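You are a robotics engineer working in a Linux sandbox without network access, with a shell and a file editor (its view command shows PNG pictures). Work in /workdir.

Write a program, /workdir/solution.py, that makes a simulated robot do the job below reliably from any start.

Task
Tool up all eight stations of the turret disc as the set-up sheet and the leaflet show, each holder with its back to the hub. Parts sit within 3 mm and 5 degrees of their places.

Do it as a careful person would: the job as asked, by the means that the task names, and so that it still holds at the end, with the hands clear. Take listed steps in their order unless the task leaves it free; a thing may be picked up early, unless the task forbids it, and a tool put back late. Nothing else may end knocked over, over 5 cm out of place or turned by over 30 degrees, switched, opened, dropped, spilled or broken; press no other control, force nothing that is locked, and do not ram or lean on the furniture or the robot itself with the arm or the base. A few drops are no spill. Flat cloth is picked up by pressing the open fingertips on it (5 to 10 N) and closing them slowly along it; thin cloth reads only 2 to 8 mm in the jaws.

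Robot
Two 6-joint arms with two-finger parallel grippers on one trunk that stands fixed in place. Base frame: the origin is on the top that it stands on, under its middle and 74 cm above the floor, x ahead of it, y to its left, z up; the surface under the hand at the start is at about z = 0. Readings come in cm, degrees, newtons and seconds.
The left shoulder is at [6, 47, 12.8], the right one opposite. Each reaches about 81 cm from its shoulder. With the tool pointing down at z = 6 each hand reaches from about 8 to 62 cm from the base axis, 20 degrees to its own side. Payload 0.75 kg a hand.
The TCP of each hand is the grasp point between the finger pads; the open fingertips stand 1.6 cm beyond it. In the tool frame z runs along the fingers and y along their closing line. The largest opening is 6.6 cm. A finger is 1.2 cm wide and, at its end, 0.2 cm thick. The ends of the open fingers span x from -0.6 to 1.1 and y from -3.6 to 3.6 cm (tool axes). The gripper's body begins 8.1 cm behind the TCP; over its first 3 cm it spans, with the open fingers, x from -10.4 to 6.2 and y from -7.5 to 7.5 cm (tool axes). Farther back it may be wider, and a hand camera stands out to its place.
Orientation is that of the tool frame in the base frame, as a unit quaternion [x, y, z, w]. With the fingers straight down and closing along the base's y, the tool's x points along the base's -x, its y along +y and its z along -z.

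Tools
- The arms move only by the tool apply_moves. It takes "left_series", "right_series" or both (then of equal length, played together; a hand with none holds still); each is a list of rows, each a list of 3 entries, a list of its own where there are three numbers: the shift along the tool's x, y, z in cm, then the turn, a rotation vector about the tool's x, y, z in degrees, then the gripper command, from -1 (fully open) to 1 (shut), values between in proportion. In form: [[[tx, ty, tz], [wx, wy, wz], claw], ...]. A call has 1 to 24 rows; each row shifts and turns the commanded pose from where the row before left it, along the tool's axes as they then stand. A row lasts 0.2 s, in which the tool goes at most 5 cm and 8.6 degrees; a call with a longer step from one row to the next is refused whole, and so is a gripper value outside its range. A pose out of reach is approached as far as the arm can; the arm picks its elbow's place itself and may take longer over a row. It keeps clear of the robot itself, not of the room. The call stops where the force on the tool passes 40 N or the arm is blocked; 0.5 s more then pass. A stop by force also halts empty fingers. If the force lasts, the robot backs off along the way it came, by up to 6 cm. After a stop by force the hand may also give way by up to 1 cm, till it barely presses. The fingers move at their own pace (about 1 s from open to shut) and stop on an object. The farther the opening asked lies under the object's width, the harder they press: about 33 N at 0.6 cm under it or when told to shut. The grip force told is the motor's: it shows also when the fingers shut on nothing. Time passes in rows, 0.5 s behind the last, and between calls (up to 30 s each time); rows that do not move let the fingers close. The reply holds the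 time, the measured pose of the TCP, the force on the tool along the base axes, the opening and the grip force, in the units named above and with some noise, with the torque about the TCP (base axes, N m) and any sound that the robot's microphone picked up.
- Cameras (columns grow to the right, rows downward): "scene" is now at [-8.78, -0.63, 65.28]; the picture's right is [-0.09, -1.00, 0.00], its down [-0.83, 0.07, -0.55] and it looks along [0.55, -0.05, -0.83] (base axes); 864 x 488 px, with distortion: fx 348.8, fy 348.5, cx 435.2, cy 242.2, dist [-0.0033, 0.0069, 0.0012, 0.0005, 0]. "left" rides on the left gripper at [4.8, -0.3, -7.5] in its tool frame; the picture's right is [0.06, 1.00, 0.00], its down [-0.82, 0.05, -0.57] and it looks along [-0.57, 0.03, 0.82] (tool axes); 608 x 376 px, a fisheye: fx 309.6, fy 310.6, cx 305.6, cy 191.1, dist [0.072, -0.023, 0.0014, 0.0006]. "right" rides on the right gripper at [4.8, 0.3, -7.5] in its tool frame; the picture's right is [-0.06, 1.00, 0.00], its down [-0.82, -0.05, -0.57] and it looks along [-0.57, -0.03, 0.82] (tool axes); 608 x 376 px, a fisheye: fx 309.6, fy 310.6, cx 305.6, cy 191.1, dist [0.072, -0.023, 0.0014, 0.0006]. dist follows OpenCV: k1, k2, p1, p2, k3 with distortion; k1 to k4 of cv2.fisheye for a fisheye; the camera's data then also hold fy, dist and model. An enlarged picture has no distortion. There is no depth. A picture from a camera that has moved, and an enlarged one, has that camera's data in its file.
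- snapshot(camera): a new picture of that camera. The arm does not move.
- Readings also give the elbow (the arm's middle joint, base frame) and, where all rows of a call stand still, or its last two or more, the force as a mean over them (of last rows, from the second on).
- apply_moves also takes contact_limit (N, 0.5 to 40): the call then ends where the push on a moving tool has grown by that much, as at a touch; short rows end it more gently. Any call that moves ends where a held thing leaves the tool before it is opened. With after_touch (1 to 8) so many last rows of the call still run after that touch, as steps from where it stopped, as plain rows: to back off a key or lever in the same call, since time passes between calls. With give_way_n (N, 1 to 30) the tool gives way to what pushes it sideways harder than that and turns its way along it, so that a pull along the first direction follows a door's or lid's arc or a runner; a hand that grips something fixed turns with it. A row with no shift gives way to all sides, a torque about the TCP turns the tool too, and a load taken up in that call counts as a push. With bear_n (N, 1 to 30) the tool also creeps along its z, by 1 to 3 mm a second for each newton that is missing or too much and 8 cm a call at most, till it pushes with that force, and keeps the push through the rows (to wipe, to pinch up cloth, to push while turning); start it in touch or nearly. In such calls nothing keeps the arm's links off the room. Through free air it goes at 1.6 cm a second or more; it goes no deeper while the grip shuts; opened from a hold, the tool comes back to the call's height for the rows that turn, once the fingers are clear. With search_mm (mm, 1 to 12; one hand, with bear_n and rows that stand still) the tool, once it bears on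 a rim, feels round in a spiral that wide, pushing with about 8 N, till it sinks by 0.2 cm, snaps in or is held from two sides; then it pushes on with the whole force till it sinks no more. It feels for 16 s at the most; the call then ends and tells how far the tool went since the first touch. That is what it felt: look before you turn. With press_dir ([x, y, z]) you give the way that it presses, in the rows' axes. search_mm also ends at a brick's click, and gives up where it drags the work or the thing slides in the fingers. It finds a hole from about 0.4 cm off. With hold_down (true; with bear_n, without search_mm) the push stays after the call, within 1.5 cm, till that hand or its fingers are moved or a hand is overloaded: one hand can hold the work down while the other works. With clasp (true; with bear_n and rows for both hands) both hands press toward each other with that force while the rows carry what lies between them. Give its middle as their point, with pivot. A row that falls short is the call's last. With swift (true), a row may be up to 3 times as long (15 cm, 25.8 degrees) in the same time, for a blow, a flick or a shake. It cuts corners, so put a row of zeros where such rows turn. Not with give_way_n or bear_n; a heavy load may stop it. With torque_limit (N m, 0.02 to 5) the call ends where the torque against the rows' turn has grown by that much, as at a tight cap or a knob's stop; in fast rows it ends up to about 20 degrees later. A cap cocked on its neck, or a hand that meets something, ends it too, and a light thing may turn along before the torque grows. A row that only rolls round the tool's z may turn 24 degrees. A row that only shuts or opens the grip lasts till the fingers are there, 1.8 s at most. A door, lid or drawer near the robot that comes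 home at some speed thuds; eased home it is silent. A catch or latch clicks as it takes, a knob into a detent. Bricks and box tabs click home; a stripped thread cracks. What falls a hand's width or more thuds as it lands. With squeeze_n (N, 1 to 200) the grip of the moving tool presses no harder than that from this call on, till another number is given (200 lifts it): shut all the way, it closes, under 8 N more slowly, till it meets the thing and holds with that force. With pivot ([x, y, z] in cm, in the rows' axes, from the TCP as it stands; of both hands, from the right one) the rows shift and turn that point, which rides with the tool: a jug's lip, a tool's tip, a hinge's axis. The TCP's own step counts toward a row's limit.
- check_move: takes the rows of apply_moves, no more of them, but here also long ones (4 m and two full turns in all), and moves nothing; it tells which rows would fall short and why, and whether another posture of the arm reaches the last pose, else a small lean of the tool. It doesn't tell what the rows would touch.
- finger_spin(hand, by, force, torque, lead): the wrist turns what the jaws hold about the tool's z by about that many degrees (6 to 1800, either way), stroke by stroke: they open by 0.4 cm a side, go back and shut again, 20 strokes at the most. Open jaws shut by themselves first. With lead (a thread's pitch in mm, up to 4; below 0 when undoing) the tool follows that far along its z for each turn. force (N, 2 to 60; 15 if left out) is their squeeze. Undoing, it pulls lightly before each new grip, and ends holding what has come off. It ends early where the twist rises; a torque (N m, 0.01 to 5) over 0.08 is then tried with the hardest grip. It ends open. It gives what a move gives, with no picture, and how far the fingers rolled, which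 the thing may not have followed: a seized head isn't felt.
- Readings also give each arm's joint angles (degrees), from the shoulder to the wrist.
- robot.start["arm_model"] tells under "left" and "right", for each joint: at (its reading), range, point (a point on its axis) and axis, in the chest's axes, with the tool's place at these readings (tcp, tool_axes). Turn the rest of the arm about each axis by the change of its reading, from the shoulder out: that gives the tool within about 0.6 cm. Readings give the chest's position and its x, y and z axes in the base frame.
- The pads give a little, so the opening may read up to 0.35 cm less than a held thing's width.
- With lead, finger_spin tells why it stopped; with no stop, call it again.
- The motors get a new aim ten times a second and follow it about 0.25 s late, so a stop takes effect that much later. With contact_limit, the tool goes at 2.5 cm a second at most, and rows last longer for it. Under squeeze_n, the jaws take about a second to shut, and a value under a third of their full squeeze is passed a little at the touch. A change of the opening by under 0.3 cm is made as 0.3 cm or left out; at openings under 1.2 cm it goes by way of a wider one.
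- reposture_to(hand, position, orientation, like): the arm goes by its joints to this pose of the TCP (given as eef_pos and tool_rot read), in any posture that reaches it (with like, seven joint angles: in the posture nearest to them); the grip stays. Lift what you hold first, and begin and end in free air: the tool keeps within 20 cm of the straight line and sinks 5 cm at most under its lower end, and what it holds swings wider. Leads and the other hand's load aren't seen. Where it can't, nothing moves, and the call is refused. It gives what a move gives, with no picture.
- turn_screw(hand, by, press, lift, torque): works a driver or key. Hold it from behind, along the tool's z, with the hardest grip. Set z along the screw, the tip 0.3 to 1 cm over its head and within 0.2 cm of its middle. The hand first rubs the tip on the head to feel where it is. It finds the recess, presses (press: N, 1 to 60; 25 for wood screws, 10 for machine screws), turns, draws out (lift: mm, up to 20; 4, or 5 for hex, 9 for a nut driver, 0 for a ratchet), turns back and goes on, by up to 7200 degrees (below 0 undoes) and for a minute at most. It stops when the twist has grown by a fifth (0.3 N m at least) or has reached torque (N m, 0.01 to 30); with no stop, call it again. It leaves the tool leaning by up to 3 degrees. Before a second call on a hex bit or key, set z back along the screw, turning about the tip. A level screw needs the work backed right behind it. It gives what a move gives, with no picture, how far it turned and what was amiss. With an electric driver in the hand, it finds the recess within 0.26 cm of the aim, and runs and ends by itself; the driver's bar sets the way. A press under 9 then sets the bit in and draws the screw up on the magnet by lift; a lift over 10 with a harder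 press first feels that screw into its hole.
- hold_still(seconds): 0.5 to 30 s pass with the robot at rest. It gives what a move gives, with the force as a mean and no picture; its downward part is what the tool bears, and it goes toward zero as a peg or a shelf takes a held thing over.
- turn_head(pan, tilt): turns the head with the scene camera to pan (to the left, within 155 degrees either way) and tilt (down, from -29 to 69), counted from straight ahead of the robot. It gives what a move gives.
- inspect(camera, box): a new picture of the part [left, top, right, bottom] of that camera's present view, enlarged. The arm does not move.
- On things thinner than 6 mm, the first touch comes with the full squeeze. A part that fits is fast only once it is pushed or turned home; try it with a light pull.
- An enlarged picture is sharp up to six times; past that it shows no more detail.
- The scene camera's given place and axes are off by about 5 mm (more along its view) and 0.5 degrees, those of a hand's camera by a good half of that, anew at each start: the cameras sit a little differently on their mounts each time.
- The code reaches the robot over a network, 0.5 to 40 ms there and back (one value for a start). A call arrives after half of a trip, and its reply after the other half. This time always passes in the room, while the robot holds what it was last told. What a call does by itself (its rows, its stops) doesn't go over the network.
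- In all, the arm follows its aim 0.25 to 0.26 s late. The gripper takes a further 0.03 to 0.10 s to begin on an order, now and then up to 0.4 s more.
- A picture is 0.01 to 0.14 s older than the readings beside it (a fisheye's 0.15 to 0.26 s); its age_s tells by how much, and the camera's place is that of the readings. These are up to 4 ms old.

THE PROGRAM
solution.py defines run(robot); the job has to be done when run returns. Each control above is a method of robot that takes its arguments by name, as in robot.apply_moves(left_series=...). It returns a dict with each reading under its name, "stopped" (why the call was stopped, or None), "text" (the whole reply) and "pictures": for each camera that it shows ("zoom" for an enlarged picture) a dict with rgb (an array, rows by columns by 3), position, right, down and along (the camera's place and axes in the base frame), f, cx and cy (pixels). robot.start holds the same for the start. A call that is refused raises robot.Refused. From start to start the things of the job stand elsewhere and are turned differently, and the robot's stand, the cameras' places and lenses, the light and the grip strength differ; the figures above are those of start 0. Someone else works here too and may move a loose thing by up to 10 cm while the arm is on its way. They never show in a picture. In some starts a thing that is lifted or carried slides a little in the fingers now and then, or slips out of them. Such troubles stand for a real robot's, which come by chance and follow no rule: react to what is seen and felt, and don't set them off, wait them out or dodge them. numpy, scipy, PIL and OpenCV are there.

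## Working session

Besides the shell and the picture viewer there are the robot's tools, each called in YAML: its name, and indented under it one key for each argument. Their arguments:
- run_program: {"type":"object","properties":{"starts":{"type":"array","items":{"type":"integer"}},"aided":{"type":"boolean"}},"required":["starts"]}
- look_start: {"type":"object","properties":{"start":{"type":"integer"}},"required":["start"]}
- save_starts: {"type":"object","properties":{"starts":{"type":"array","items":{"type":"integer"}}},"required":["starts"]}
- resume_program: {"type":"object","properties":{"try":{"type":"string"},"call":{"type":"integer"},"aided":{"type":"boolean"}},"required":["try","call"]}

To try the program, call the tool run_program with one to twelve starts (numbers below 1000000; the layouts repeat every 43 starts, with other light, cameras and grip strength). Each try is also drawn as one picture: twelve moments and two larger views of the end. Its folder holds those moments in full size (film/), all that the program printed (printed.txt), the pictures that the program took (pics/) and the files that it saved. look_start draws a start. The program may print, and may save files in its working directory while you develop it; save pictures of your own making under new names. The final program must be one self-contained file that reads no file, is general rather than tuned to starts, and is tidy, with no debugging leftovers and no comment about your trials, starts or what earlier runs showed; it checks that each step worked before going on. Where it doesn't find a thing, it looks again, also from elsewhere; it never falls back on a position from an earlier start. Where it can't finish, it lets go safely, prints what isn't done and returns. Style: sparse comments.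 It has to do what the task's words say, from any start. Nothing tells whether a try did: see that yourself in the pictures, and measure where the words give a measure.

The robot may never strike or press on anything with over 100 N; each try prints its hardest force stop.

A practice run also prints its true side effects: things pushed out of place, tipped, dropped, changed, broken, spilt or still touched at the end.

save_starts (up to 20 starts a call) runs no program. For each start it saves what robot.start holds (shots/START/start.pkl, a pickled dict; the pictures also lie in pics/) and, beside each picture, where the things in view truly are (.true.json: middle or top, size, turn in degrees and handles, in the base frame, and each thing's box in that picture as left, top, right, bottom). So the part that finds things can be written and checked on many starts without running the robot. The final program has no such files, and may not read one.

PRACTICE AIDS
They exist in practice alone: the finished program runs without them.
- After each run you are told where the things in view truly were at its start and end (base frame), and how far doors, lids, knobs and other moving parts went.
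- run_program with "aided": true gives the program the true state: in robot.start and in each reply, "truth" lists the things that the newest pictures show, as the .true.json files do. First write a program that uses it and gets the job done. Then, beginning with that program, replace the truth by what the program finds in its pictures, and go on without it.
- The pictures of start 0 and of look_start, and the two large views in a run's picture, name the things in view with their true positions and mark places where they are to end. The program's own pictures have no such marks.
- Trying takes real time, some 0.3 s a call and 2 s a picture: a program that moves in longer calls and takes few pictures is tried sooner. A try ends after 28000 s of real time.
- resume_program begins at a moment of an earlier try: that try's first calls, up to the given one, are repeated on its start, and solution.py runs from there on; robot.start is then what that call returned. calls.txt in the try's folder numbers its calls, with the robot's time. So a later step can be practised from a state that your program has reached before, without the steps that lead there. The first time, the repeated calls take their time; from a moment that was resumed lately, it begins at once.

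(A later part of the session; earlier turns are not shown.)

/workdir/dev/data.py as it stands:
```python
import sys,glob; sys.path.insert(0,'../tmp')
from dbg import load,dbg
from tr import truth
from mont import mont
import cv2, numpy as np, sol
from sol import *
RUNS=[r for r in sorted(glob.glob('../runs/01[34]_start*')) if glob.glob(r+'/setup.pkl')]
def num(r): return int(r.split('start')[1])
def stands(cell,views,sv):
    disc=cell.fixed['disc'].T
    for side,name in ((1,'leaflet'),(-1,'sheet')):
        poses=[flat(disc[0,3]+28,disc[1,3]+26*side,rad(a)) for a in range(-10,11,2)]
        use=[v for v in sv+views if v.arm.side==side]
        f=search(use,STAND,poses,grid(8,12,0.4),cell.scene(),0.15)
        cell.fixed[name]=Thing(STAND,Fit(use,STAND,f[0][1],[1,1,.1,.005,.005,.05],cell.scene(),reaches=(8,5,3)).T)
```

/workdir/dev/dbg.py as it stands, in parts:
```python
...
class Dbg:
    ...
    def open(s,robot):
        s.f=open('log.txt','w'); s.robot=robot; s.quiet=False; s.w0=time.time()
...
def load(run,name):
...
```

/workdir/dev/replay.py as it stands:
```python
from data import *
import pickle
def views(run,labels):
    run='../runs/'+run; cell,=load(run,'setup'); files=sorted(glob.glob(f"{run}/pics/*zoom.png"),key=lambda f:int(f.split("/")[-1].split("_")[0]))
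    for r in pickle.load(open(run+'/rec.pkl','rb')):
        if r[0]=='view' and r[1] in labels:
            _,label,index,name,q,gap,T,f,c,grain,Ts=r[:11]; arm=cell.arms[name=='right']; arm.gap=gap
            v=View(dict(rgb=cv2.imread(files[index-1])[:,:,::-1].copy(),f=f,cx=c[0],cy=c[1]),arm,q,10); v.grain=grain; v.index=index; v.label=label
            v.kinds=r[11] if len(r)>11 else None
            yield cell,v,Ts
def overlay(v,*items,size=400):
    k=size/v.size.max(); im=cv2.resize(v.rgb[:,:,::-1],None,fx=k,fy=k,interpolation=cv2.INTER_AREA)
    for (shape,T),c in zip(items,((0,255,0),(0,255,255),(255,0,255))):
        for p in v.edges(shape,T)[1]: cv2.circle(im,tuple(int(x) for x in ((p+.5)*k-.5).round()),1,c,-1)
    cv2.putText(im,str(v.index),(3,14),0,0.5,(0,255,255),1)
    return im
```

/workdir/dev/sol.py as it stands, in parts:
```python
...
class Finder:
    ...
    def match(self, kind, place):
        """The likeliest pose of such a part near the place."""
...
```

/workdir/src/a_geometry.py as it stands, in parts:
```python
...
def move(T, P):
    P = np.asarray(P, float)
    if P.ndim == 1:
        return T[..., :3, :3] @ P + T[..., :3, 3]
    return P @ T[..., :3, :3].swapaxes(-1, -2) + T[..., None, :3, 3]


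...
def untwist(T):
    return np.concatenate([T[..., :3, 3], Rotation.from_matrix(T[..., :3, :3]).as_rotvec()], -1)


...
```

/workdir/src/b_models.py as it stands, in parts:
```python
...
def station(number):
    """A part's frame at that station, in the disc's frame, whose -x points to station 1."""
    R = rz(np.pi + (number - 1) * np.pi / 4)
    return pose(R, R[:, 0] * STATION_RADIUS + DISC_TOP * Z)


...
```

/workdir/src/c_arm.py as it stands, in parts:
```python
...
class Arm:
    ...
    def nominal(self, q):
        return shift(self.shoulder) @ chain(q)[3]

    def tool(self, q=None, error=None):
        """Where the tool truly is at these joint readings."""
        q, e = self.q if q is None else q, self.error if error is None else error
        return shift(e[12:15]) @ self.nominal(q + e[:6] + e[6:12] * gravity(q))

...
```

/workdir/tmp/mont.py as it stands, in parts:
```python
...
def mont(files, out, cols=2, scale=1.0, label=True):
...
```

```bash
cd /workdir; tail -qn1 runs/028*/log.txt; cat > tmp/lg <<'E'
#!/bin/bash
grep "${2:-PLAN\|TROUBLE\|STOP\|push\|  seat\|grip\|in hole\|see [lho][oef][olf]\|no way\|no line\|check_move}" /workdir/runs/$1/log.txt | sed 's/  */ /g; s/\[ /[/g; s/ \]/]/g; s/black holder/BLK/; s/silver holder/SLV/; s/leaning/ln/; s/turned/yaw/' | cut -c1-${3:-170}
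E
chmod +x tmp/lg; tmp/lg 028_start30 'PLAN\|TROUBLE\|push\|in hole' 110; echo; tmp/lg 028_start17 'TROUBLE\|push\|in hole\|  seat' 110
```

```text
[1158 c953 p121] end: wall 1588 cpu 118 MB 350
[ 791 c588 p97] end: wall 1088 cpu 152 MB 333
[1250 c1002 p149] end: wall 1710 cpu 123 MB 390
[ 867 c694 p103] end: wall 1087 cpu 108 MB 223
[1458 c1121 p152] end: wall 1914 cpu 193 MB 363
[2009 c1275 p221] end: wall 2625 cpu 218 MB 284
[151 c117 p34] PLAN BLK 6 at [29.5 27.9 3.7], ln 2, yaw -90 cost 1.4 left w3.6 lean13 c0.7
[201 c136 p36] PLAN BLK 6 at [29.4 27.9 8.], ln 2, yaw -90 cost 0.1 left
[230 c159 p37] push (0, 0) -0.1
[230 c160 p38] in hole 0.14 0.3
[236 c166 p39] PLAN BLK 1 at [46.3 36.6 1.8], ln 90, yaw 82 cost 7.6 left w1.6 lean15 c2.3 > right w3.6 lean68
[251 c179 p41] PLAN BLK 1 at [46.3 36.2 6.3], ln 91, yaw 81 cost 5.3 left > right w3.6 lean68 c0.4
[292 c207 p44] PLAN BLK 1 at [14.3 5.1 16.6], ln 70, yaw -30 cost 1.9 right
[320 c228 p45] push (0, 0) -0.11
[320 c229 p46] in hole 0.11 0.5
[325 c235 p47] PLAN BLK 4 at [46.3 36.6 1.8], ln 90, yaw 82 cost 7.3 left w1.6 lean15 c1.3 > right w3.6 lean91
[342 c243 p48] TROUBLE the BLK is not where it was
[427 c314 p69] PLAN BLK 4 at [18.4 32.2 3.], ln 1, yaw 7 cost 3.1 left w3.6 lean14 c0.3
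[465 c337 p71] PLAN BLK 4 at [18.2 32.2 7.4], ln 3, yaw 9 cost 2.8 left
[483 c352 p72] push (0, 0) -0.11
[483 c353 p73] in hole 0.08 0.9
[489 c359 p74] PLAN SLV 2 at [29.4 39. 4.], ln 0, yaw -90 cost 1.2 left w3.6 lean0 c0.8
[512 c378 p76] PLAN SLV 2 at [29.6 39.1 8.4], ln 1, yaw -90 cost 0.7 left
[526 c389 p77] push (0, 0) 2.67
[540 c402 p78] push (0, 0) 2.7
[558 c419 p79] push (0.17, 0) -0.04
[558 c420 p80] in hole 0.07 0.8
[563 c426 p81] PLAN SLV 5 at [22.6 39. 3.8], ln 1, yaw -90 cost 1.6 left w3.6 lean15 c0.7
[588 c445 p83] PLAN SLV 5 at [22.4 39. 8.4], ln 1, yaw -90 cost 0.3 left
[615 c463 p84] push (0, 0) -0.07
[615 c464 p85] in hole 0.06 0.4
[620 c470 p86] PLAN SLV 8 at [43.6 18.7 3.3], ln 0, yaw 170 cost 2.3 left w4.5 lean0 c1.2
[640 c488 p88] PLAN SLV 8 at [43.6 18.6 7.9], ln 1, yaw 170 cost 0.1 left
[643 c490 p88] TROUBLE the left arm stopped: stopped in row 5 (left hand): the held thing left the tool; the c
[657 c509 p93] PLAN SLV 8 at [45.8 31.5 3.2], ln 180, yaw 164 cost 9.7 left w1.6 lean0 c0.9 > right w3.6 lean7
[680 c522 p95] PLAN SLV 8 at [45.8 31.6 7.7], ln 179, yaw 164 cost 8.8 left > right w3.6 lean74 c0.5
[722 c550 p98] PLAN SLV 8 at [14.2 1. 19.4], ln 101, yaw 140 cost 4.5 right
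[740 c565 p99] push (0, 0) 0.02
[740 c566 p100] in hole 0.12 1.8
[745 c572 p101] PLAN red stopper 3 at [40.7 -34.6 2.3], ln 0, yaw -0 cost 1.7 right w3.0 lean0 c0.6
[767 c589 p103] PLAN red stopper 3 at [41. -34.5 7.], ln 0, yaw 135 cost 0.8 right
[788 c607 p104] push (0, 0) -0.02
[788 c608 p105] in hole 0.04 0.2
[794 c614 p106] PLAN red stopper 7 at [13.2 -19.4 2.3], ln 0, yaw 0 cost 4.4 right w3.0 lean30 c1.1
[818 c632 p108] PLAN red stopper 7 at [13.2 -19. 7.1], ln 1, yaw 30 cost 2.7 right
[844 c654 p109] push (0, 0) -0.01
[844 c655 p110] in hole 0.06 0.5
[850 c661 p111] PLAN brass sleeve 2 at [45. -28. 2.], ln 0, yaw 3 cost 2.1 right w2.7 lean0 c0.6
[871 c678 p113] PLAN brass sleeve 2 at [45. -28.1 6.5], ln 1, yaw 49 cost 1.4 right
[889 c693 p114] push (0, 0) -0.11
[889 c694 p115] in hole 0.13 1.8
[895 c700 p116] PLAN brass sleeve 8 at [41.3 -19.4 1.9], ln 0, yaw 0 cost 3.4 right w2.7 lean30 c1.0
[918 c718 p118] PLAN brass sleeve 8 at [41.3 -19.3 6.5], ln 1, yaw 60 cost 2.3 right
[936 c733 p119] push (0, 0) 0.14
[936 c734 p120] in hole 0.03 2.3
[942 c740 p121] PLAN gold drill 2 at [25.3 -29.1 4.3], ln 0, yaw 0 cost 0.5 right w1.2 lean15 c0.2
[963 c758 p123] PLAN gold drill 2 at [25.2 -28.9 8.3], ln 12, yaw 30 cost 0.5 right
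[976 c769 p124] push (0, 0) 2.67
[989 c782 p125] push (0, 0) 2.61
[1000 c793 p126] push (0.17, 0) 2.6
[1012 c805 p127] push (-0.17, 0) 3.17
[1030 c822 p128] push (0, 0.17) 2.95
[1052 c839 p129] push (0, -0.17) -0.51
[1052 c840 p130] in hole 2.36 35.7
[1060 c848 p131] PLAN gold drill 2 at [24.5 -3.1 16.7], ln 33, yaw -30 cost 3.7 right
[1064 c851 p132] PLAN gold drill 2 at [24.6 -2.6 16.8], ln 31, yaw 2 cost 3.8 right > left w1.2 lean43 c0.6
[1069 c856 p133] PLAN gold drill 2 at [16.5 -3.5 20.8], ln 82, yaw -5 cost 4.0 right > left w1.2 lean42 c0.6
[1104 c883 p136] PLAN gold drill 2 at [15. -4.3 21.], ln 44, yaw 60 cost 1.1 left
[1128 c903 p137] push (0, 0) -0.23
[1128 c904 p138] in hole 0.31 1.1
[1134 c910 p139] PLAN reamer 8 at [32.3 -29.1 6.2], ln 0, yaw -0 cost 1.3 right w1.2 lean30 c0.5
[1164 c931 p141] PLAN reamer 8 at [31.9 -29.2 10.8], ln 4, yaw 90 cost 0.7 right
[1184 c947 p142] push (0, 0) -0.4
[1184 c948 p143] in hole 0.52 1.6
[1190 c954 p144] PLAN black drill 5 at [32.3 -35. 5.7], ln 0, yaw -0 cost 1.3 right w2.0 lean30 c0.5
[1211 c971 p146] PLAN black drill 5 at [32.2 -34.3 10.2], ln 6, yaw 15 cost 1.2 right
[1239 c993 p147] push (0, 0) 0.07
[1239 c994 p148] in hole 0.3 1.8

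[213 c145 p37] push (0, 0) 2.89
[225 c157 p38] push (0, 0) 2.79
[236 c168 p39] push (0.17, 0) 2.86
[254 c186 p40] push (-0.17, 0) 2.8
[268 c200 p41] push (0, 0.17) 2.81
[290 c221 p42] push (0, -0.17) -0.11
[290 c222 p43] in hole 0.13 1.0
[296 c228 p44] seat 0.78 143 d[-0.02 0. -0.1][-0.1 -0.1 -0.2] true black [40.0, 13.1, 7.0] y45.0 t0
[373 c284 p50] push (0, 0) -0.12
[373 c285 p51] in hole 0.16 1.1
[379 c291 p52] seat 0.73 138 d[-0.01 -0.02 -0.11][0.3 0. 0.] true black [40.0, -3.1, 7.0] y-45.0 t0
[462 c353 p58] push (0, 0) -0.08
[462 c354 p59] in hole 0.14 0.3
[468 c360 p60] seat 0.65 154 d[0. -0. -0.04][0. -0. 0.5] true black [20.6, 5.0, 7.0] y-180.0 t0
[519 c398 p63] push (0, 0) 2.85
[533 c412 p64] push (0, 0) 2.67
[544 c423 p65] push (0.17, 0) 2.86
[555 c434 p66] push (-0.17, 0) 2.86
[573 c452 p67] push (0, 0.17) 2.86
[592 c469 p68] push (0, -0.17) -0.09
[592 c470 p69] in hole 0.06 0.8
[598 c476 p70] seat 0.67 138 d[-0. -0.02 -0.12][0. 0. 0.1] true silve [41.8, 5.0, 7.3] y0.0 t0
[649 c515 p73] push (0, 0) -0.08
[649 c516 p74] in hole 0.09 0.4
[654 c522 p75] seat 0.65 156 d[0.02 -0.02 -0.06][0.2 0.3 -0.1] true silve [25.1, 11.9, 7.3] y135.0 t0
[692 c555 p78] push (0, 0) 2.99
[709 c572 p79] push (0, 0) 2.95
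[719 c582 p80] push (0.17, 0) 2.98
[739 c601 p81] push (-0.17, 0) -0.01
[739 c602 p82] in hole 0.08 0.8
[745 c608 p83] seat 0.62 157 d[0. -0. -0.02][0. 0. -0.] true silve [25.1, -1.9, 7.3] y-135.0 t0
[801 c650 p86] push (0, 0) -0.05
[801 c651 p87] in hole 0.04 0.3
[807 c657 p88] seat 0.63 87 d[0.01 -0.02 -0.02][0.1 -0. 0.] true red s [32.0, -4.4, 6.4] y164.0 t0
[845 c686 p91] push (0, 0) 2.98
[863 c703 p92] push (0, 0) -0.01
[863 c704 p93] in hole 0.08 0.4
[869 c710 p94] seat 0.71 103 d[0.02 -0.02 -0.02][0. 0.1 -0.] true red s [32.0, 14.4, 6.4] y25.0 t0
[920 c749 p97] push (0, 0) -0.09
[920 c750 p98] in hole 0.11 1.0
[926 c756 p99] seat 0.51 105 d[-0. -0.01 -0.06][0. -0. 0.] true brass [25.2, -1.9, 9.9] y-89.0 t0
[971 c792 p102] push (0, 0) 0.19
[971 c793 p103] in hole 0.15 0.3
[977 c799 p104] seat 0.6 117 d[0.01 0.01 -0.][-0.2 0. -0.] true brass [25.2, 11.9, 9.9] y-159.0 t0
[1018 c835 p107] push (0, 0) -0.13
[1018 c836 p108] in hole 0.13 1.5
[1025 c842 p109] seat 0.45 65 d[-0. 0.01 0.03][-0.1 -0. 0.] true gold [25.2, -1.9, 11.5] y-135.0 t0
[1068 c877 p112] push (0, 0) 3.01
[1079 c888 p113] push (0, 0) 2.92
[1095 c903 p114] push (0.17, 0) -0.25
[1095 c904 p115] in hole 0.49 2.1
[1101 c910 p116] seat 0.43 98 d[-0.01 0. -0.03][0.1 0.2 0.] true long [25.1, 11.8, 13.4] y179.0 t0
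[1148 c944 p119] push (0, 0) 0.11
[1148 c945 p120] in hole 0.3 0.8
[1154 c951 p121] seat 0.47 111 d[0.01 0. 0.03][-0.1 -0. 0.] true thick [41.7, 5.0, 12.9] y-175.0 t0
```

```bash
cd /workdir && tmp/lg 028_start17 'PLAN\|push\|see \|glide 0 \|in hole\|grip' 150 | head -48; tmp/lg 028_start17 'slide' 150 | sed -n 22,40p
```

```text
[146 c116 p34] PLAN BLK 6 at [30.5 27.9 3.7], ln 1, yaw -90 cost 1.4 left w3.6 lean14 c0.7
[182 c120 p35] see loose 0.78 143 32.8 d[0.01 -0.01 -0.16][0.8 -0.3 -0.4] true black [30.0, 28.0, 3.6] y-90.0 t0
[188 c126 p35] glide 0 [-0.05 -0.12 0.04] [0.06 -0.13 0.36]
[189 c127 p35] grip 3.56 3.56 [0.13 0.05 -0.01] [0.21 -0.06 -0.32] d[-0.08 -0.17 0.06][-0.2 0.1 0.3] [1.2 -0.5 6.1 -0.09 0.35 -0.07]
[196 c134 p36] see held 0.76 118 d[-0.35 -0.02 0.1][-0.5 -0.3 -0.3] 1.7 true black [30.1, 28.1, 8.2] y-90.0 t0
[196 c134 p36] PLAN BLK 6 at [30.5 28. 8.], ln 2, yaw -90 cost 0.1 left
[205 c138 p37] see held 0.75 128 d[0.07 -0.09 -0.01][0.9 1.2 0.5] 1.5 true black [40.2, 13.4, 11.9] y45.0 t2
[205 c138 p37] see place 0.83 94 d[0.01 0.02 -0.12][-0.1 -0. -0.1]
[210 c142 p37] glide 0 [-0. 0.06 -0.16] [0.29 0.17 -0.03]
[213 c145 p37] push (0, 0) 2.89
[216 c149 p38] see held 0.76 131 d[0.01 -0.03 0.01][0.6 0.2 0.2] 0.8 true black [40.0, 13.2, 11.1] y45.0 t1
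[216 c149 p38] see place 0.82 97 d[-0.03 -0. -0.02][0. -0. -0.]
[220 c153 p38] glide 0 [0.08 0.02 -0.07] [-0.07 0.01 -0.]
[225 c157 p38] push (0, 0) 2.79
[227 c160 p39] see held 0.76 133 d[0. -0. -0.][0. 0. 0.] 0.2 true black [39.9, 13.4, 11.7] y45.0 t2
[227 c160 p39] see place 0.83 98 d[0. -0. -0.07][-0.1 -0. -0.1]
[232 c164 p39] glide 0 [0.05 -0.06 0.12] [-0.13 -0.04 0.03]
[236 c168 p39] push (0.17, 0) 2.86
[240 c172 p40] see held 0.76 132 d[-0. -0. -0.][0. -0. -0.] 0.2 true black [40.2, 13.4, 11.5] y45.0 t2
[240 c172 p40] see place 0.82 100 d[0. 0.07 -0.03][0. -0. 0.1]
[244 c176 p40] glide 0 [0.08 0.05 -0.05] [0.05 -0.01 0.18]
[247 c179 p40] glide 0 [0.16 0.11 0.07] [0.02 0.1 0.08]
[250 c182 p40] glide 0 [0.06 -0.16 0.17] [-0.46 0.03 0.14]
[254 c186 p40] push (-0.17, 0) 2.8
[257 c189 p41] see held 0.76 132 d[0. -0.01 0.01][0.3 0.1 0.] 0.3 true black [40.0, 13.2, 11.4] y45.0 t2
[257 c189 p41] see place 0.81 100 d[0.01 0.02 -0.02][0. -0. -0.]
[261 c193 p41] glide 0 [-0.13 -0.18 0.01] [-0.13 0.13 -0.26]
[264 c196 p41] glide 0 [0.05 0.03 -0.] [-0.13 -0.02 0.24]
[268 c200 p41] push (0, 0.17) 2.81
[273 c205 p42] see held 0.76 132 d[-0. -0. -0.][0. -0.1 -0.] 0.2 true black [40.2, 13.2, 11.4] y45.0 t2
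[273 c205 p42] see place 0.82 99 d[0.02 -0.01 -0.09][-0.1 -0. -0.1]
[277 c209 p42] glide 0 [0.03 0.09 -0.] [0.13 -0.24 0.05]
[280 c212 p42] glide 0 [0.09 0.04 0.03] [-0.03 -0.19 0.19]
[283 c215 p42] glide 0 [-0.11 0.16 -0.17] [0.17 0.27 0.09]
[290 c221 p42] push (0, -0.17) -0.11
[290 c222 p43] see held 0.76 122 d[-0. -0.02 0.][0.2 -0.1 0.] 0.9 true black [40.1, 13.1, 7.0] y45.0 t1
[290 c222 p43] see place 0.79 118 d[-0.02 0.01 -0.07][0. -0. 0.]
[290 c222 p43] in hole 0.13 1.0
[296 c228 p44] see place 0.8 108 d[0.07 0.06 -0.06][-0. -0. -0.]
[296 c228 p44] PLAN BLK 4 at [45.1 34.2 3.8], ln 90, yaw 146 cost 7.8 left w1.2 lean15 c1.7 > right w3.6 lean76 c0.4
[302 c232 p45] see loose 0.76 146 26.4 d[0.03 -0.08 -0.04][-0.1 0.3 -0.] true black [44.6, 34.3, 3.8] y-172.0 t90
[308 c238 p45] glide 0 [0.08 0.03 0.05] [0.21 -0.24 0.43]
[309 c239 p45] grip 1.17 1.17 [0.09 -0.03 -0.02] [0.3 0.26 -0.36] d[-0.03 0.09 -0.14][0.3 0.2 0.4] [-4. 1.6 0.5 -0.06 -0.26 -0.07]
[311 c241 p46] see held 0.6 80 d[-0.1 -0.09 -0.11][0.4 0.1 0.7] 90.3 true black [44.5, 34.3, 8.4] y-32.0 t90
[311 c241 p46] PLAN BLK 4 at [45.1 34.1 8.3], ln 90, yaw -57 cost 6.1 left > right w3.6 lean76 c0.4
[326 c248 p47] see held 0.68 83 d[0.05 -0.1 -0.12][0.7 0.2 0.] 83.6 true black [12.2, 1.1, 15.1] y30.0 t84
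[332 c252 p48] see offered 0.69 111 d[-0.2 0.22 0.11][0.4 0.5 -1.6] true black [12.2, 1.1, 15.2] y30.0 t84
[338 c258 p48] glide 0 [0.02 0.04 -0.] [-0.16 0.08 -0.34]
[251 c183 p40] slide 0 1 [0.11 -0.07 2.99] [-0.04 -0.27 -0.22] [2.5 -4.9 7.2]
[252 c184 p40] slide 0 1 [0.07 -0.05 2.99] [-0.33 -0.75 -0.39] [1.9 -4.7 12.8]
[253 c185 p40] slide 4 1 [0.1 -0.08 2.99] [-0.11 -0.42 -0.23] [-7. 8.4 1.4]
[254 c186 p40] slide 8 1 [0.1 -0.07 3.] [-0.27 -0.36 -0.14] [-2.3 3.6 11.4]
[255 c187 p40] slide 0 1 [0.1 -0.08 0.08] [0.19 0.06 -0.16] [-7.2 9.8 -6.3]
[265 c197 p41] slide 0 1 [-0.04 -0.04 3.02] [0.18 -0.37 -0.13] [3.2 -3.4 7.5]
[266 c198 p41] slide 0 1 [-0.03 -0.04 3.01] [0.09 -0.41 -0.25] [-0.8 0.2 9.6]
[267 c199 p41] slide 4 1 [-0.03 -0.04 3.01] [0.02 -0.32 0.01] [3.6 -4.3 10.2]
[268 c200 p41] slide 8 1 [-0.03 -0.04 3.01] [-0.04 -0.47 -0.01] [-0.2 0.2 13.5]
[269 c201 p41] slide 0 1 [0.03 -0.02 -0.12] [0.35 0.05 0.18] [-6.7 9.2 -6.9]
[270 c202 p41] slide 0 1 [-0.04 -0.05 -0.26] [0.2 0.26 -0.33] [8.9 -10.1 -4.5]
[271 c203 p41] slide 4 1 [-0.03 -0.04 0.15] [-0.11 0. -0.01] [3.4 -6. -7.3]
[284 c216 p42] slide 0 1 [-0.22 0.02 2.85] [0.35 -0.01 -0.39] [-1. -1.6 12.9]
[285 c217 p42] slide 0 1 [-0.23 0.02 2.85] [0.26 -0.03 -0.65] [-4. 0.9 11.4]
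[287 c218 p42] slide 4 1 [-0.24 0.03 2.06] [0.63 0.85 -0.44] [-10. 12.1 -4.5]
[288 c219 p42] slide 0 1 [-0.24 0.03 1.34] [0.51 0.81 -0.36] [-2.6 1.5 1.2]
[289 c220 p42] slide 0 1 [-0.25 0.05 0.57] [0.61 0.86 -0.35] [-2.7 2.2 1.]
[290 c221 p42] slide 0 1 [-0.25 0.03 0.09] [0.54 0.71 -0.37] [-1.9 -0.5 7.9]
[365 c278 p50] slide 0 1 [-0.08 -0.06 2.83] [-0.2 0.15 -0.37] [-6.6 -8. -5.1]
```

```bash
cd /workdir/dev && cat > t_cap.py <<'E'
from replay import *
import sys,re
for run in sys.argv[1:]:
    cell,=load('../runs/'+run,'setup'); rec=pickle.load(open(f'../runs/{run}/rec.pkl','rb'))
    F={r[-1]:r for r in rec if r[0]=='follow'}; H={r[2]:r for r in rec if r[0]=='view' and r[1]=='held'}
    att=[]; cur=[]; kind=None
    for l in open(f'../runs/{run}/log.txt'):
        m=re.match(r'\[\s*\d+ c(\d+) p(\d+)\]\s+(.*)',l)
        if not m: continue
        c,p,t=int(m[1]),int(m[2]),m[3]
        if t.startswith('PLAN'): att=[]; cur=[]; kind=[k for k,_ in STEPS if k.name in t][0]
        if t.startswith('glide'): cur=[c]
        if t.startswith('slide'): cur.append(c)
        if t.startswith('push'): att.append((cur,float(t.split()[-1]))); cur=[]
        if t.startswith('in hole') and float(t.split()[2])<0.7 and att:
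            h=H[p]; arm=cell.arms[h[3]=='right']; grip=inv(h[10][0])@arm.tool(h[4]); tip=move(inv(grip),-kind.depth*Z)
            P=lambda c:move(arm.tool(F[c][6]),tip)
            cs=att[-1][0]; ins=[c for c in cs[1:] if 0.5<P(c)[2]-P(cs[-1])[2]<kind.depth-0.5]
            end=P(ins[-1] if ins else cs[-1])
            print(run[4:],kind.name[:7],arm.name[0],*[f"{'OK' if left<.5 else 'x'}{(P(c[0])-end)[:2]}>{norm((P(c[1])-end)[:2]):.2f}" for c,left in att])
E
OPENBLAS_NUM_THREADS=1 python3 t_cap.py 028_start17 028_start30 028_start6 028_start5 028_start3| sed 's/  */ /g; s/\[ /[/g; s/ \]/]/g'
```

```text
start17 black h l x[0.38 -0.04]>0.42 x[0.45 -0.16]>0.42 x[0.57 -0.12]>0.62 x[0.35 -0.39]>0.53 x[0.61 -0.25]>0.63 OK[0.21 0.07]>0.11
start17 black h r OK[0.03 -0.01]>0.05
start17 black h r OK[0.2 -0.15]>0.04
start17 silver l x[0.29 -0.14]>0.21 x[0.02 -0.2]>0.21 x[0.26 -0.01]>0.21 x[-0.02 -0.19]>0.41 x[0.2 -0.29]>0.52 OK[0.15 0.04]>0.04
start17 silver l OK[0.16 0.02]>0.03
start17 silver l x[0.42 -0.05]>0.50 x[0.33 0.1]>0.42 x[0.52 0.12]>0.55 OK[0.21 -0.21]>0.09
start17 red sto r OK[0.02 -0.19]>0.03
start17 red sto l x[0.37 0.11]>0.39 OK[0.25 0.08]>0.07
start17 brass s r OK[0.05 -0.2]>0.03
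start17 brass s r OK[0.01 -0.14]>0.03
start17 gold dr r OK[0.16 -0.1]>0.03
start17 reamer r x[0.11 0.15]>0.31 x[0.01 0.15]>0.31 OK[-0.07 -0.13]>0.13
start17 black d r OK[0.02 0.]>0.16
start30 black h l OK[0.15 -0.03]>0.08
start30 black h r OK[0.22 -0.07]>0.02
start30 black h l OK[0.09 -0.22]>0.29
start30 silver l x[0.1 -0.21]>0.07 x[0.16 -0.16]>0.09 OK[0.17 -0.01]>0.04
start30 silver l OK[-0.03 -0.23]>0.14
start30 silver r OK[0.05 -0.05]>0.07
start30 red sto r OK[0.1 -0.04]>0.08
start30 red sto r OK[-0.02 -0.11]>0.02
start30 brass s r OK[-0.04 0.09]>0.05
start30 brass s r OK[-0.06 -0.1]>0.03
start30 gold dr l OK[0.13 -0.03]>0.16
start30 reamer r OK[0. -0.22]>0.13
start30 black d r OK[-0.13 -0.13]>0.16
start6 black h r OK[0.22 -0.12]>0.06
start6 black h r OK[0.16 -0.14]>0.03
start6 black h r OK[0.19 0.19]>0.28
start6 silver l x[0.08 -0.07]>0.17 x[0.18 -0.12]>0.39 x[0.22 -0.17]>0.39 OK[-0.07 0.15]>0.06
start6 silver l OK[0.21 0.09]>0.04
start6 silver r OK[0.13 -0.1]>0.10
start6 silver r OK[-0.1 -0.04]>0.01
start6 red sto r OK[0.04 0.03]>0.05
start6 red sto r OK[0.01 -0.11]>0.02
start6 brass s r OK[0.14 0.06]>0.04
start6 brass s r OK[0.04 0.02]>0.07
start6 gold dr r OK[0.04 -0.07]>0.02
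start5 black h l OK[0.1 0.02]>0.07
start5 black h r x[0.13 0.08]>0.11 OK[-0.04 0.09]>0.13
start5 black h r OK[0.03 0.49]>0.03
start5 silver l OK[0.01 0.03]>0.06
start3 black h l OK[-0.2 -0.42]>0.37
start3 black h r OK[-0.03 -0.02]>0.04
start3 black h r OK[-0. 0.15]>0.01
start3 silver l OK[0. 0.01]>0.03
start3 silver l OK[-0.27 -0.04]>0.02
```

```bash
cd /workdir/dev && cat > t_cap2.py <<'E'
from replay import *
import sys,re
run=sys.argv[1]; a,b,st=map(int,sys.argv[2:5])
cell,=load('../runs/'+run,'setup'); rec=pickle.load(open(f'../runs/{run}/rec.pkl','rb')); on=False
place=cell.fixed['disc'].T@station(st)
for r in rec:
    if r[0]=='view':
        if r[2]==a: on=True
        if r[2]>b: break
        arm=cell.arms[r[3]=='right']
        if on and r[1]=='held': grip=inv(r[10][0])@arm.tool(r[4]); print(r[2],'held',move(r[10][0],-2.86*Z)-place[:3,3],'right',r[6][:3,0],'grip',untwist(grip)[:3])
        if on and r[1]=='place': print(r[2],'place',(r[10][0]@station(st))[:3,3]-place[:3,3])
    if on and r[0]=='follow':
        T=arm.tool(r[6])@inv(grip); print('    ',r[-1],move(T,-2.86*Z)-place[:3,3],deg(T[:2,2]).round(1),r[5].astype(int),r[8])
E
OPENBLAS_NUM_THREADS=1 python3 t_cap2.py 028_start17 41 43 6
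```

```text
41 held [-0.12  0.24  1.4 ] right [ 0.74 -0.67  0.03] grip [ 0.39 -0.09  3.01]
41 place [ 0.01  0.02 -0.02]
     190 [-0.22  0.1   1.25] [ 0. -0.] [ 1  1 -1 -1 -1 -1] True
     191 [0.1  0.2  0.86] [-0.   0.1] [ 1  1  1 -1 -1 -1] True
     192 [0.09 0.12 0.42] [ 0.2 -0.2] [-1  1 -1 -1 -1 -1] True
     193 [ 0.01 -0.26  0.19] [0.1 0.1] [-1  1  1 -1 -1 -1] True
     194 [0.04 0.02 0.68] [-0.3 -0.1] [ 1 -1  1  1  1 -1] True
     195 [0.22 0.05 0.57] [-0.2 -0. ] [ 1  1  1 -1 -1  1] True
     196 [ 0.19 -0.06  0.18] [-0.   0.1] [-1  1  1 -1 -1 -1] True
     197 [ 0.14 -0.11 -0.06] [-0.4 -0.2] [-1  1  1  1 -1 -1] False
     198 [ 0.15 -0.11 -0.07] [-0.4 -0.1] [ 1  1  1 -1 -1 -1] False
     199 [ 0.14 -0.12 -0.07] [-0.3 -0. ] [ 1  1  1 -1 -1 -1] False
     200 [ 0.16 -0.13 -0.07] [-0.5  0. ] [ 1  1  1 -1 -1 -1] False
     201 [ 0.16 -0.08  0.15] [ 0.  -0.4] [ 1  1 -1 -1  1  1] False
     202 [ 0.06 -0.12  0.02] [ 0.2 -0.2] [ 1 -1  1 -1 -1  1] False
     203 [ 0.1  -0.14  0.43] [-0.   0.1] [ 1 -1  1 -1 -1 -1] False
     204 [-0.28  0.37  1.33] [ 0.2 -0.2] [ 1 -1  1 -1  1  1] False
42 held [0.02 0.24 1.38] right [ 0.75 -0.67  0.03] grip [ 0.39 -0.09  3.01]
42 place [ 0.02 -0.01 -0.09]
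     206 [-0.48  0.33  1.04] [ 0.3 -0.3] [-1 -1  1 -1 -1 -1] True
     207 [-0.38  0.19  0.72] [-0.1  0.3] [ 1 -1  1 -1 -1 -1] True
     208 [-0.03  0.06  0.44] [-0.1  0.5] [ 1  1 -1 -1 -1 -1] True
     209 [-0.07  0.19  0.11] [-0.3  0. ] [-1  1  1  1 -1 -1] True
     210 [-0.19  0.32  0.61] [ 0.2 -0.5] [-1 -1 -1 -1  1  1] True
     211 [-0.32  0.13  0.48] [0.  0.5] [-1 -1  1 -1 -1 -1] True
     212 [-0.01  0.14  0.14] [-0.2  0.2] [ 1  1 -1  1 -1 -1] True
     213 [-0.28  0.15  0.85] [-0.1  0.4] [-1 -1 -1 -1  1  1] True
     214 [-0.15  0.22  0.64] [-0.3  0. ] [ 1  1 -1  1 -1 -1] True
     215 [-0.22  0.26 -0.06] [ 0.2 -0. ] [ 1  1  1 -1 -1  1] True
     216 [-0.32  0.16 -0.29] [-0.  -0.2] [-1  1  1  1 -1 -1] False
     217 [-0.33  0.15 -0.3 ] [-0.1 -0.1] [ 1  1  1 -1 -1 -1] False
     218 [-0.43  0.2  -1.08] [ 0.8 -0.5] [ 1  1 -1 -1 -1 -1] False
     219 [-0.43  0.19 -1.8 ] [ 0.8 -0.4] [ 1  1  1  1 -1 -1] False
     220 [-0.44  0.21 -2.57] [ 0.8 -0.5] [ 1  1  1  1 -1 -1] False
     221 [-0.42  0.18 -3.05] [ 0.7 -0.4] [ 1  1  1  1 -1 -1] False
43 held [-0.15  0.07 -3.01] right [ 0.74 -0.67  0.03] grip [ 0.39 -0.1   3.02]
43 place [-0.02  0.01 -0.07]
     223 [-0.44  0.19 -3.05] [ 0.8 -0.4] [0 0 0 0 0 0] False
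     225 [-0.76 -0.26 -1.45] [ 1.  -0.2] [-1 -1 -1 -1  1  1] False
     226 [-1.19 -0.57  1.27] [ 0.9 -0.2] [-1 -1 -1 -1  1  1] True
```

```bash
cd /workdir/dev && cat > t_cap3.py <<'E'
from replay import *
import sys,re
for run in sys.argv[1:]:
  cell,=load('../runs/'+run,'setup'); rec=pickle.load(open(f'../runs/{run}/rec.pkl','rb')); last={}; D={'left':[],'right':[]}
  for r in rec:
    if r[0]=='follow': last[r[1]]=r[6]
    if r[0]=='view' and r[1]=='held':
        arm=cell.arms[r[3]=='right']; d=untwist(inv(arm.nominal(last[r[3]]))@arm.nominal(r[4])); D[r[3]].append(np.r_[d[:3],deg(d[3:])])
  for k,v in D.items():
    if v: print(run,k,len(v),np.median(v,0),np.median(np.abs(v-np.median(v,0)),0), untwist(cell.arms[k=='right'].mount)[:3])
E
OPENBLAS_NUM_THREADS=1 python3 t_cap3.py 028_start17 028_start30 028_start6 028_start5 028_start3 027_start30; ls ../runs/028_start17/pics | head -5; cat ../runs/028_start17/pics/000_left.json; ls ../runs/028_start17/pics/*zoom.json | sed -n 43p | xargs cat
```

```text
028_start17 left 33 [ 0.16  0.24 -0.01 -0.11 -0.01 -0.01] [0.06 0.04 0.01 0.05 0.03 0.02] [ 4.62 -0.39 -7.44]
028_start17 right 26 [ 0.09  0.02 -0.01  0.    0.04  0.01] [0.02 0.04 0.02 0.05 0.05 0.02] [ 4.8   0.23 -7.44]
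028_start30 left 22 [ 0.05  0.16 -0.   -0.08 -0.06  0.08] [0.09 0.04 0.02 0.04 0.03 0.04] [ 4.7  -0.37 -7.47]
028_start30 right 36 [ 0.05  0.04 -0.04 -0.05  0.05 -0.04] [0.02 0.03 0.01 0.05 0.04 0.04] [ 4.75  0.23 -7.49]
028_start6 left 17 [ 0.17  0.03  0.02  0.07  0.13 -0.06] [0.07 0.09 0.02 0.06 0.05 0.03] [ 4.66 -0.34 -7.47]
028_start6 right 59 [ 0.05  0.01 -0.02  0.06  0.03  0.05] [0.04 0.03 0.02 0.05 0.03 0.04] [ 4.73  0.22 -7.5 ]
028_start5 left 47 [ 0.03 -0.17 -0.08  0.05  0.09  0.  ] [0.1  0.04 0.05 0.05 0.08 0.04] [ 4.73 -0.13 -7.45]
028_start5 right 7 [ 0.1  -0.07  0.02 -0.03  0.09 -0.1 ] [0.02 0.07 0.02 0.08 0.07 0.06] [ 4.7   0.36 -7.51]
028_start3 left 29 [-0.15  0.17 -0.02  0.05 -0.15  0.03] [0.05 0.03 0.06 0.05 0.04 0.06] [ 4.83 -0.38 -7.47]
028_start3 right 6 [-0.1  -0.03 -0.04  0.14 -0.05 -0.01] [0.05 0.02 0.04 0.07 0.04 0.07] [ 4.81  0.27 -7.51]
027_start30 left 12 [ 0.05  0.09 -0.   -0.05 -0.05  0.07] [0.07 0.1  0.03 0.09 0.06 0.05] [ 4.7  -0.37 -7.47]
027_start30 right 16 [-0.04  0.06 -0.05 -0.13 -0.01 -0.04] [0.02 0.03 0.02 0.06 0.04 0.03] [ 4.75  0.23 -7.49]
000_left.json
000_left.png
000_right.json
000_right.png
000_scene.json
{"position": [30.28, 4.75, 31.67], "right": [-0.0539, 0.9984, 0.015], "down": [0.8226, 0.0359, 0.5674], "along": [0.5659, 0.0429, -0.8233], "f": 309.6, "cx": 305.6, "cy": 191.1, "fy": 310.6, "dist": [0.072, -0.023, 0.0014, 0.0006], "model": "fisheye", "age_s": 0.192}{"position": [40.87, 14.37, 22.69], "right": [0.7348, -0.6782, 0.0119], "down": [-0.6347, -0.6814, 0.3646], "along": [-0.2392, -0.2753, -0.9311], "f": 419.5, "cx": 288.0, "cy": 395.6, "age_s": 0.203}
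```

```bash
cd /workdir/dev && cat > t_cap4.py <<'E'
from replay import *
import sys,re
for run in sys.argv[1:]:
  cell,=load('../runs/'+run,'setup'); rec=pickle.load(open(f'../runs/{run}/rec.pkl','rb')); last={}; D={'left':[],'right':[]}
  for r in rec:
    if r[0]=='follow': last[r[1]]=r[6]
    if r[0]=='view' and r[1] in('held','loose','seat'):
        arm=cell.arms[r[3]=='right']; D[r[3]].append((arm.nominal(last[r[3]]),arm.nominal(r[4])@arm.mount))
  for k,v in D.items():
    T,C=map(np.array,zip(*v)); A=np.concatenate([T[:,:3,:3],np.tile(np.eye(3),(len(T),1,1))],2).reshape(-1,6); b=(C-T)[:,:3,3].ravel()
    x=np.linalg.lstsq(A,b,rcond=None)[0]; x3=np.linalg.lstsq(A[:,:3],b,rcond=None)[0]
    r=untwist(inv(T)@C)[:,3:]
    print(run,k,len(v),x,'rms',np.std(A@x-b).round(3),'| rigid',x3,np.std(A[:,:3]@x3-b).round(3),'rot sd',deg(r.std(0)))
E
OPENBLAS_NUM_THREADS=1 python3 t_cap4.py 028_start17 028_start30 028_start6 028_start5 028_start3; sed -n 1,12p ../runs/028_start17/calls.txt | cut -c1-200; python3 - <<'E'
import pickle
s=pickle.load(open('/workdir/shots/0/start.pkl','rb')); print({k:v for k,v in s.items() if k not in('pictures','arm_model','text','truth')})
E
```

```text
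028_start17 left 45 [ 4.76 -0.28 -7.52  0.12 -0.09 -0.07] rms 0.035 | rigid [ 4.77 -0.21 -7.45] 0.085 rot sd [0.1  0.07 0.06]
028_start17 right 40 [ 4.85  0.29 -7.45  0.04 -0.07 -0.01] rms 0.026 | rigid [ 4.88  0.28 -7.46] 0.048 rot sd [0.09 0.11 0.07]
028_start30 left 35 [ 4.76 -0.28 -7.51  0.04 -0.11 -0.04] rms 0.039 | rigid [ 4.76 -0.23 -7.46] 0.064 rot sd [0.09 0.12 0.1 ]
028_start30 right 51 [ 4.77  0.29 -7.52  0.01 -0.06 -0.02] rms 0.043 | rigid [ 4.79  0.28 -7.52] 0.05 rot sd [0.1  0.09 0.1 ]
028_start6 left 26 [ 4.76 -0.28 -7.52  0.12 -0.09 -0.07] rms 0.034 | rigid [ 4.77 -0.27 -7.45] 0.09 rot sd [0.12 0.09 0.06]
028_start6 right 76 [ 4.76  0.28 -7.51  0.05 -0.06 -0.  ] rms 0.028 | rigid [ 4.77  0.26 -7.53] 0.049 rot sd [0.09 0.09 0.11]
028_start5 left 54 [ 4.75 -0.29 -7.53  0.04  0.12 -0.06] rms 0.018 | rigid [ 4.73 -0.28 -7.55] 0.079 rot sd [0.1  0.11 0.08]
028_start5 right 9 [ 4.76  0.28 -7.44  0.05  0.05  0.05] rms 0.04 | rigid [ 4.78  0.28 -7.47] 0.044 rot sd [0.23 0.04 0.16]
028_start3 left 40 [ 4.76 -0.29 -7.53 -0.09 -0.1  -0.08] rms 0.047 | rigid [ 4.73 -0.24 -7.47] 0.066 rot sd [0.15 0.12 0.13]
028_start3 right 8 [ 4.72  0.29 -7.52 -0.05 -0.01  0.03] rms 0.036 | rigid [ 4.72  0.26 -7.56] 0.042 rot sd [0.09 0.17 0.09]
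1 0.8 s reposture_to
2 2.3 s apply_moves
3 3.1 s reposture_to
4 4.4 s apply_moves
5 4.5 s check_move
6 7.0 s apply_moves
7 7.0 s check_move
8 10.6 s apply_moves
9 10.6 s inspect
10 11.7 s check_move
11 17.0 s apply_moves
12 21.1 s apply_moves
{'stopped': None, 'time_s': 0.0, 'left_eef_pos': [39.7, 47.05, 28.8], 'left_tool_rot': [-0.001, 1.0, -0.001, -0.006], 'left_wrist_force': [-0.1, 0.8, -0.3], 'left_moment': [0.04, 0.0, 0.05], 'left_finger_gap': 6.61, 'left_grasp_force': 0.0, 'left_joint angles': [-0.2, -2.8, 0.0, 81.7, 0.1, 101.8, -0.1], 'left_elbow': [10.49, 47.0, 43.11], 'right_eef_pos': [25.39, -37.21, 29.4], 'right_tool_rot': [0.001, 1.0, -0.003, -0.004], 'right_wrist_force': [-0.1, 0.0, -0.5], 'right_moment': [0.0, -0.03, 0.0], 'right_finger_gap': 6.61, 'right_grasp_force': 0.1, 'right_joint angles': [26.9, -25.0, 0.0, 101.7, 0.0, 103.9, 26.8], 'right_elbow': [-0.49, -50.31, 42.5], 'chest position': [-0.01, 0.02, 12.82], 'chest axes': [[1.0, -0.0002, 0.0], [0.0002, 1.0, 0.0], [0.0, 0.0, 1.0]], 'head pan, tilt': [-5.0, 56.5]}
```

```bash
cd /workdir && tmp/lg 028_start30 'PLAN\|push\|see [hl]\|grip' 150 | grep -A14 'PLAN gold' | head -14;  tmp/lg 028_start30 'PLAN\|push\|see [hl]\|grip' 150 | grep -A22 'PLAN reamer' | head -18; echo; tmp/lg 028_start6 'PLAN\|push\|see [hl]\|grip\|TROU\|no ' 150 | grep -A22 'PLAN reamer' | head -16
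```

```text
[942 c740 p121] PLAN gold drill 2 at [25.3 -29.1 4.3], ln 0, yaw 0 cost 0.5 right w1.2 lean15 c0.2
[948 c744 p122] see loose 0.5 65 6.5 d[0.21 -0.3 -0.05][-0.1 0.2 -0.] true gold [25.5, -29.0, 4.3] y-90.0 t0
[956 c751 p122] grip 1.2 1.12 [-0.03 0.03 0.05] [0.06 0.21 -0.27] d[-0.11 0.07 -0.08][-0.2 0. 0.2] [0. 0. 0.5 0.03 0. 0.]
[963 c758 p123] see held 0.55 58 d[-0.23 -0.11 0.56][1. 11.7 0.2] 11.9 true gold [25.4, -29.0, 8.9] y-90.0 t1
[963 c758 p123] PLAN gold drill 2 at [25.2 -28.9 8.3], ln 12, yaw 30 cost 0.5 right
[966 c761 p124] see held 0.57 41 d[-0.83 0.01 -0.63][-0. 5.2 -0.1] 5.4 true gold [24.6, -2.6, 17.7] y-150.0 t11
[966 c761 p124] see host 0.64 131 d[0.03 0.02 -0.01][-0.1 0. -0.7]
[966 c761 p124] see host 0.77 109 d[-0.05 -0. -0.02][0. 0. -0.]
[976 c769 p124] push (0, 0) 2.67
[980 c774 p125] see held 0.58 39 d[-0.02 0.02 -0.01][-0.2 0.1 -0.] 0.4 true gold [24.5, -3.2, 16.6] y-152.0 t17
[980 c774 p125] see host 0.64 140 d[0.04 0.03 -0.01][-0.1 0. -0.8]
[980 c774 p125] see host 0.75 97 d[0.02 0.01 -0.01][0. 0. 0.]
[989 c782 p125] push (0, 0) 2.61
[991 c785 p126] see held 0.59 40 d[0.01 0.02 -0.01][-0.1 2. -0.2] 2.1 true gold [24.4, -3.1, 16.7] y-152.0 t14
[1134 c910 p139] PLAN reamer 8 at [32.3 -29.1 6.2], ln 0, yaw -0 cost 1.3 right w1.2 lean30 c0.5
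[1150 c917 p140] see loose 0.67 99 17.9 d[0.55 0.02 0.02][-0.3 -0.3 -0.] true long [32.5, -29.0, 6.2] y-90.0 t0
[1157 c924 p140] grip 1.2 1.1 [-0.03 0.02 0.08] [-0.1 0.05 0.02] d[-0.08 0.03 -0.01][0. -0.2 0.1] [7.2 3. -0.1 -0.06 0.18 0.03]
[1164 c931 p141] see held 0.66 55 d[-0.67 -0.08 0.36][0.7 3.1 -0.] 4.2 true long [32.6, -29.1, 10.7] y-90.0 t0
[1164 c931 p141] PLAN reamer 8 at [31.9 -29.2 10.8], ln 4, yaw 90 cost 0.7 right
[1169 c934 p142] see held 0.6 52 d[0.04 0.01 -0.06][-0.3 -0.3 0.2] 0.7 true long [24.9, 10.9, 18.9] y-180.0 t4
[1169 c934 p142] see host 0.52 124 d[0.01 0. -0.01][-0. 0. -0.3]
[1169 c934 p142] see host 0.68 92 d[-0.02 0.01 -0.01][0. 0. 0.]
[1184 c947 p142] push (0, 0) -0.4
[1184 c948 p143] see held 0.65 23 d[0.15 -0. -0.05][0.1 1. -0.] 1.8 true long [25.0, 11.4, 14.0] y-180.0 t4
[1184 c948 p143] see host 0.47 127 d[-0.06 -0.03 -0.02][0. -0.1 0.5]
[1184 c948 p143] see host 0.66 67 d[-0.05 -0.04 -0.03][0. -0. 0.]
[1190 c954 p144] see host 0.54 132 d[-0.02 -0.04 -0.03][0. 0. 0.7]
[1190 c954 p144] see host 0.67 98 d[-0. 0.03 0.][-0. -0. -0.]
[1190 c954 p144] PLAN black drill 5 at [32.3 -35. 5.7], ln 0, yaw -0 cost 1.3 right w2.0 lean30 c0.5
[1198 c958 p145] see loose 0.59 107 25.1 d[-0.08 0.36 -0.04][1.7 0.6 -0.] true thick [32.5, -35.0, 5.7] y-90.0 t0
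[1205 c965 p145] grip 2.0 1.82 [-0.02 0.01 -0.02] [0.05 0.07 -0.05] d[-0.01 0.07 -0.06][0. 0.2 0.] [-0.5 -0.2 2.6 -0.14 -0.08 0.01]
[1211 c971 p146] see held 0.74 81 d[-0.03 -0.08 -0.08][0.8 8. -0.3] 6.4 true thick [32.6, -34.9, 10.3] y-90.0 t0

[1060 c795 p114] PLAN reamer 8 at [37.2 -44.7 6.2], ln 0, yaw -0 cost 0.5 right w1.2 lean15 c0.2
[1066 c799 p115] see loose 0.61 97 12.1 d[-0.01 0.27 -0.][-0.2 1. 0.] true long [37.5, -44.0, 6.2] y-90.0 t0
[1073 c806 p115] grip 1.2 1.11 [0.01 0.04 -0.05] [0.04 -0.14 -0.36] d[0.04 -0.09 -0.06][0. 0.3 0.3] [2.5 1.1 7. -0.06 0.18 0.03]
[1080 c812 p116] see held 0.47 57 d[-0.11 -0.12 -0.01][1. -1.3 -0.2] 2.5 true long [37.5, -44.0, 10.8] y-90.0 t1
[1080 c812 p116] PLAN reamer 8 at [37.3 -44.5 10.7], ln 2, yaw 165 cost 0.2 right
[1084 c815 p117] see held 0.67 53 d[-0.01 0. 0.1][-0.1 -0.3 0.] 0.4 true long [29.7, -3.6, 18.8] y-15.0 t2
[1084 c815 p117] see host 0.66 112 d[0.02 -0.07 0.03][0.1 0. 0.4]
[1084 c815 p117] see host 0.7 85 d[0.01 0.04 -0.01][-0. 0. 0.]
[1095 c825 p117] push (0, 0) -0.46
[1095 c826 p118] see held 0.45 60 d[0.99 -0.03 -0.9][0.5 31.7 -0.2] 31.9 true long [30.2, -3.3, 14.1] y-16.0 t2
[1095 c826 p118] see host 0.63 88 d[0.03 -0.03 0.][-0. 0. -0.]
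[1095 c826 p118] see host 0.72 51 d[0.03 -0.02 0.][-0. -0. 0.]
[1104 c835 p119] see held 0.63 36 d[-1.68 0.03 0.62][-0.6 -12. 0.4] 19.8 true long [30.0, -3.7, 19.3] y-16.0 t2
[1104 c835 p119] PLAN reamer 8 at [31.8 -5.1 19.8], ln 20, yaw -120 cost 0.8 right
[1112 c839 p120] see held 0.58 36 d[0.01 -0.01 0.02][0.1 -0.2 0.] 0.2 true long [30.8, -4.3, 18.2] y165.0 t17
[1112 c839 p120] see host 0.54 112 d[0.03 -0.05 -0.04][0. 0. 0.7]
```

```bash
cd /workdir/dev && cat > t_o2.py <<'E'
from replay import *
import sys,sol
ims=[]
for a in sys.argv[3:]:
    run,kind,label,idx=a.split(':'); sh=getattr(sol,kind); sh=getattr(sh,'shape',sh)
    ims+=[overlay(v,(sh,Ts[0]),size=int(sys.argv[2])) for c,v,Ts in views(run,(label,)) if str(v.index) in idx.split(',')]
sys.path.insert(0,'../tmp'); from mont import mont
mont(ims,'../tmp/o.png',int(sys.argv[1]))
E
OPENBLAS_NUM_THREADS=1 python3 t_o2.py 3 480 028_start30:GOLD_DRILL:held:123,124 028_start30:REAMER:held:141 028_start30:BLACK_DRILL:held:146 028_start6:REAMER:held:116,118
```

```text
(no output)
```

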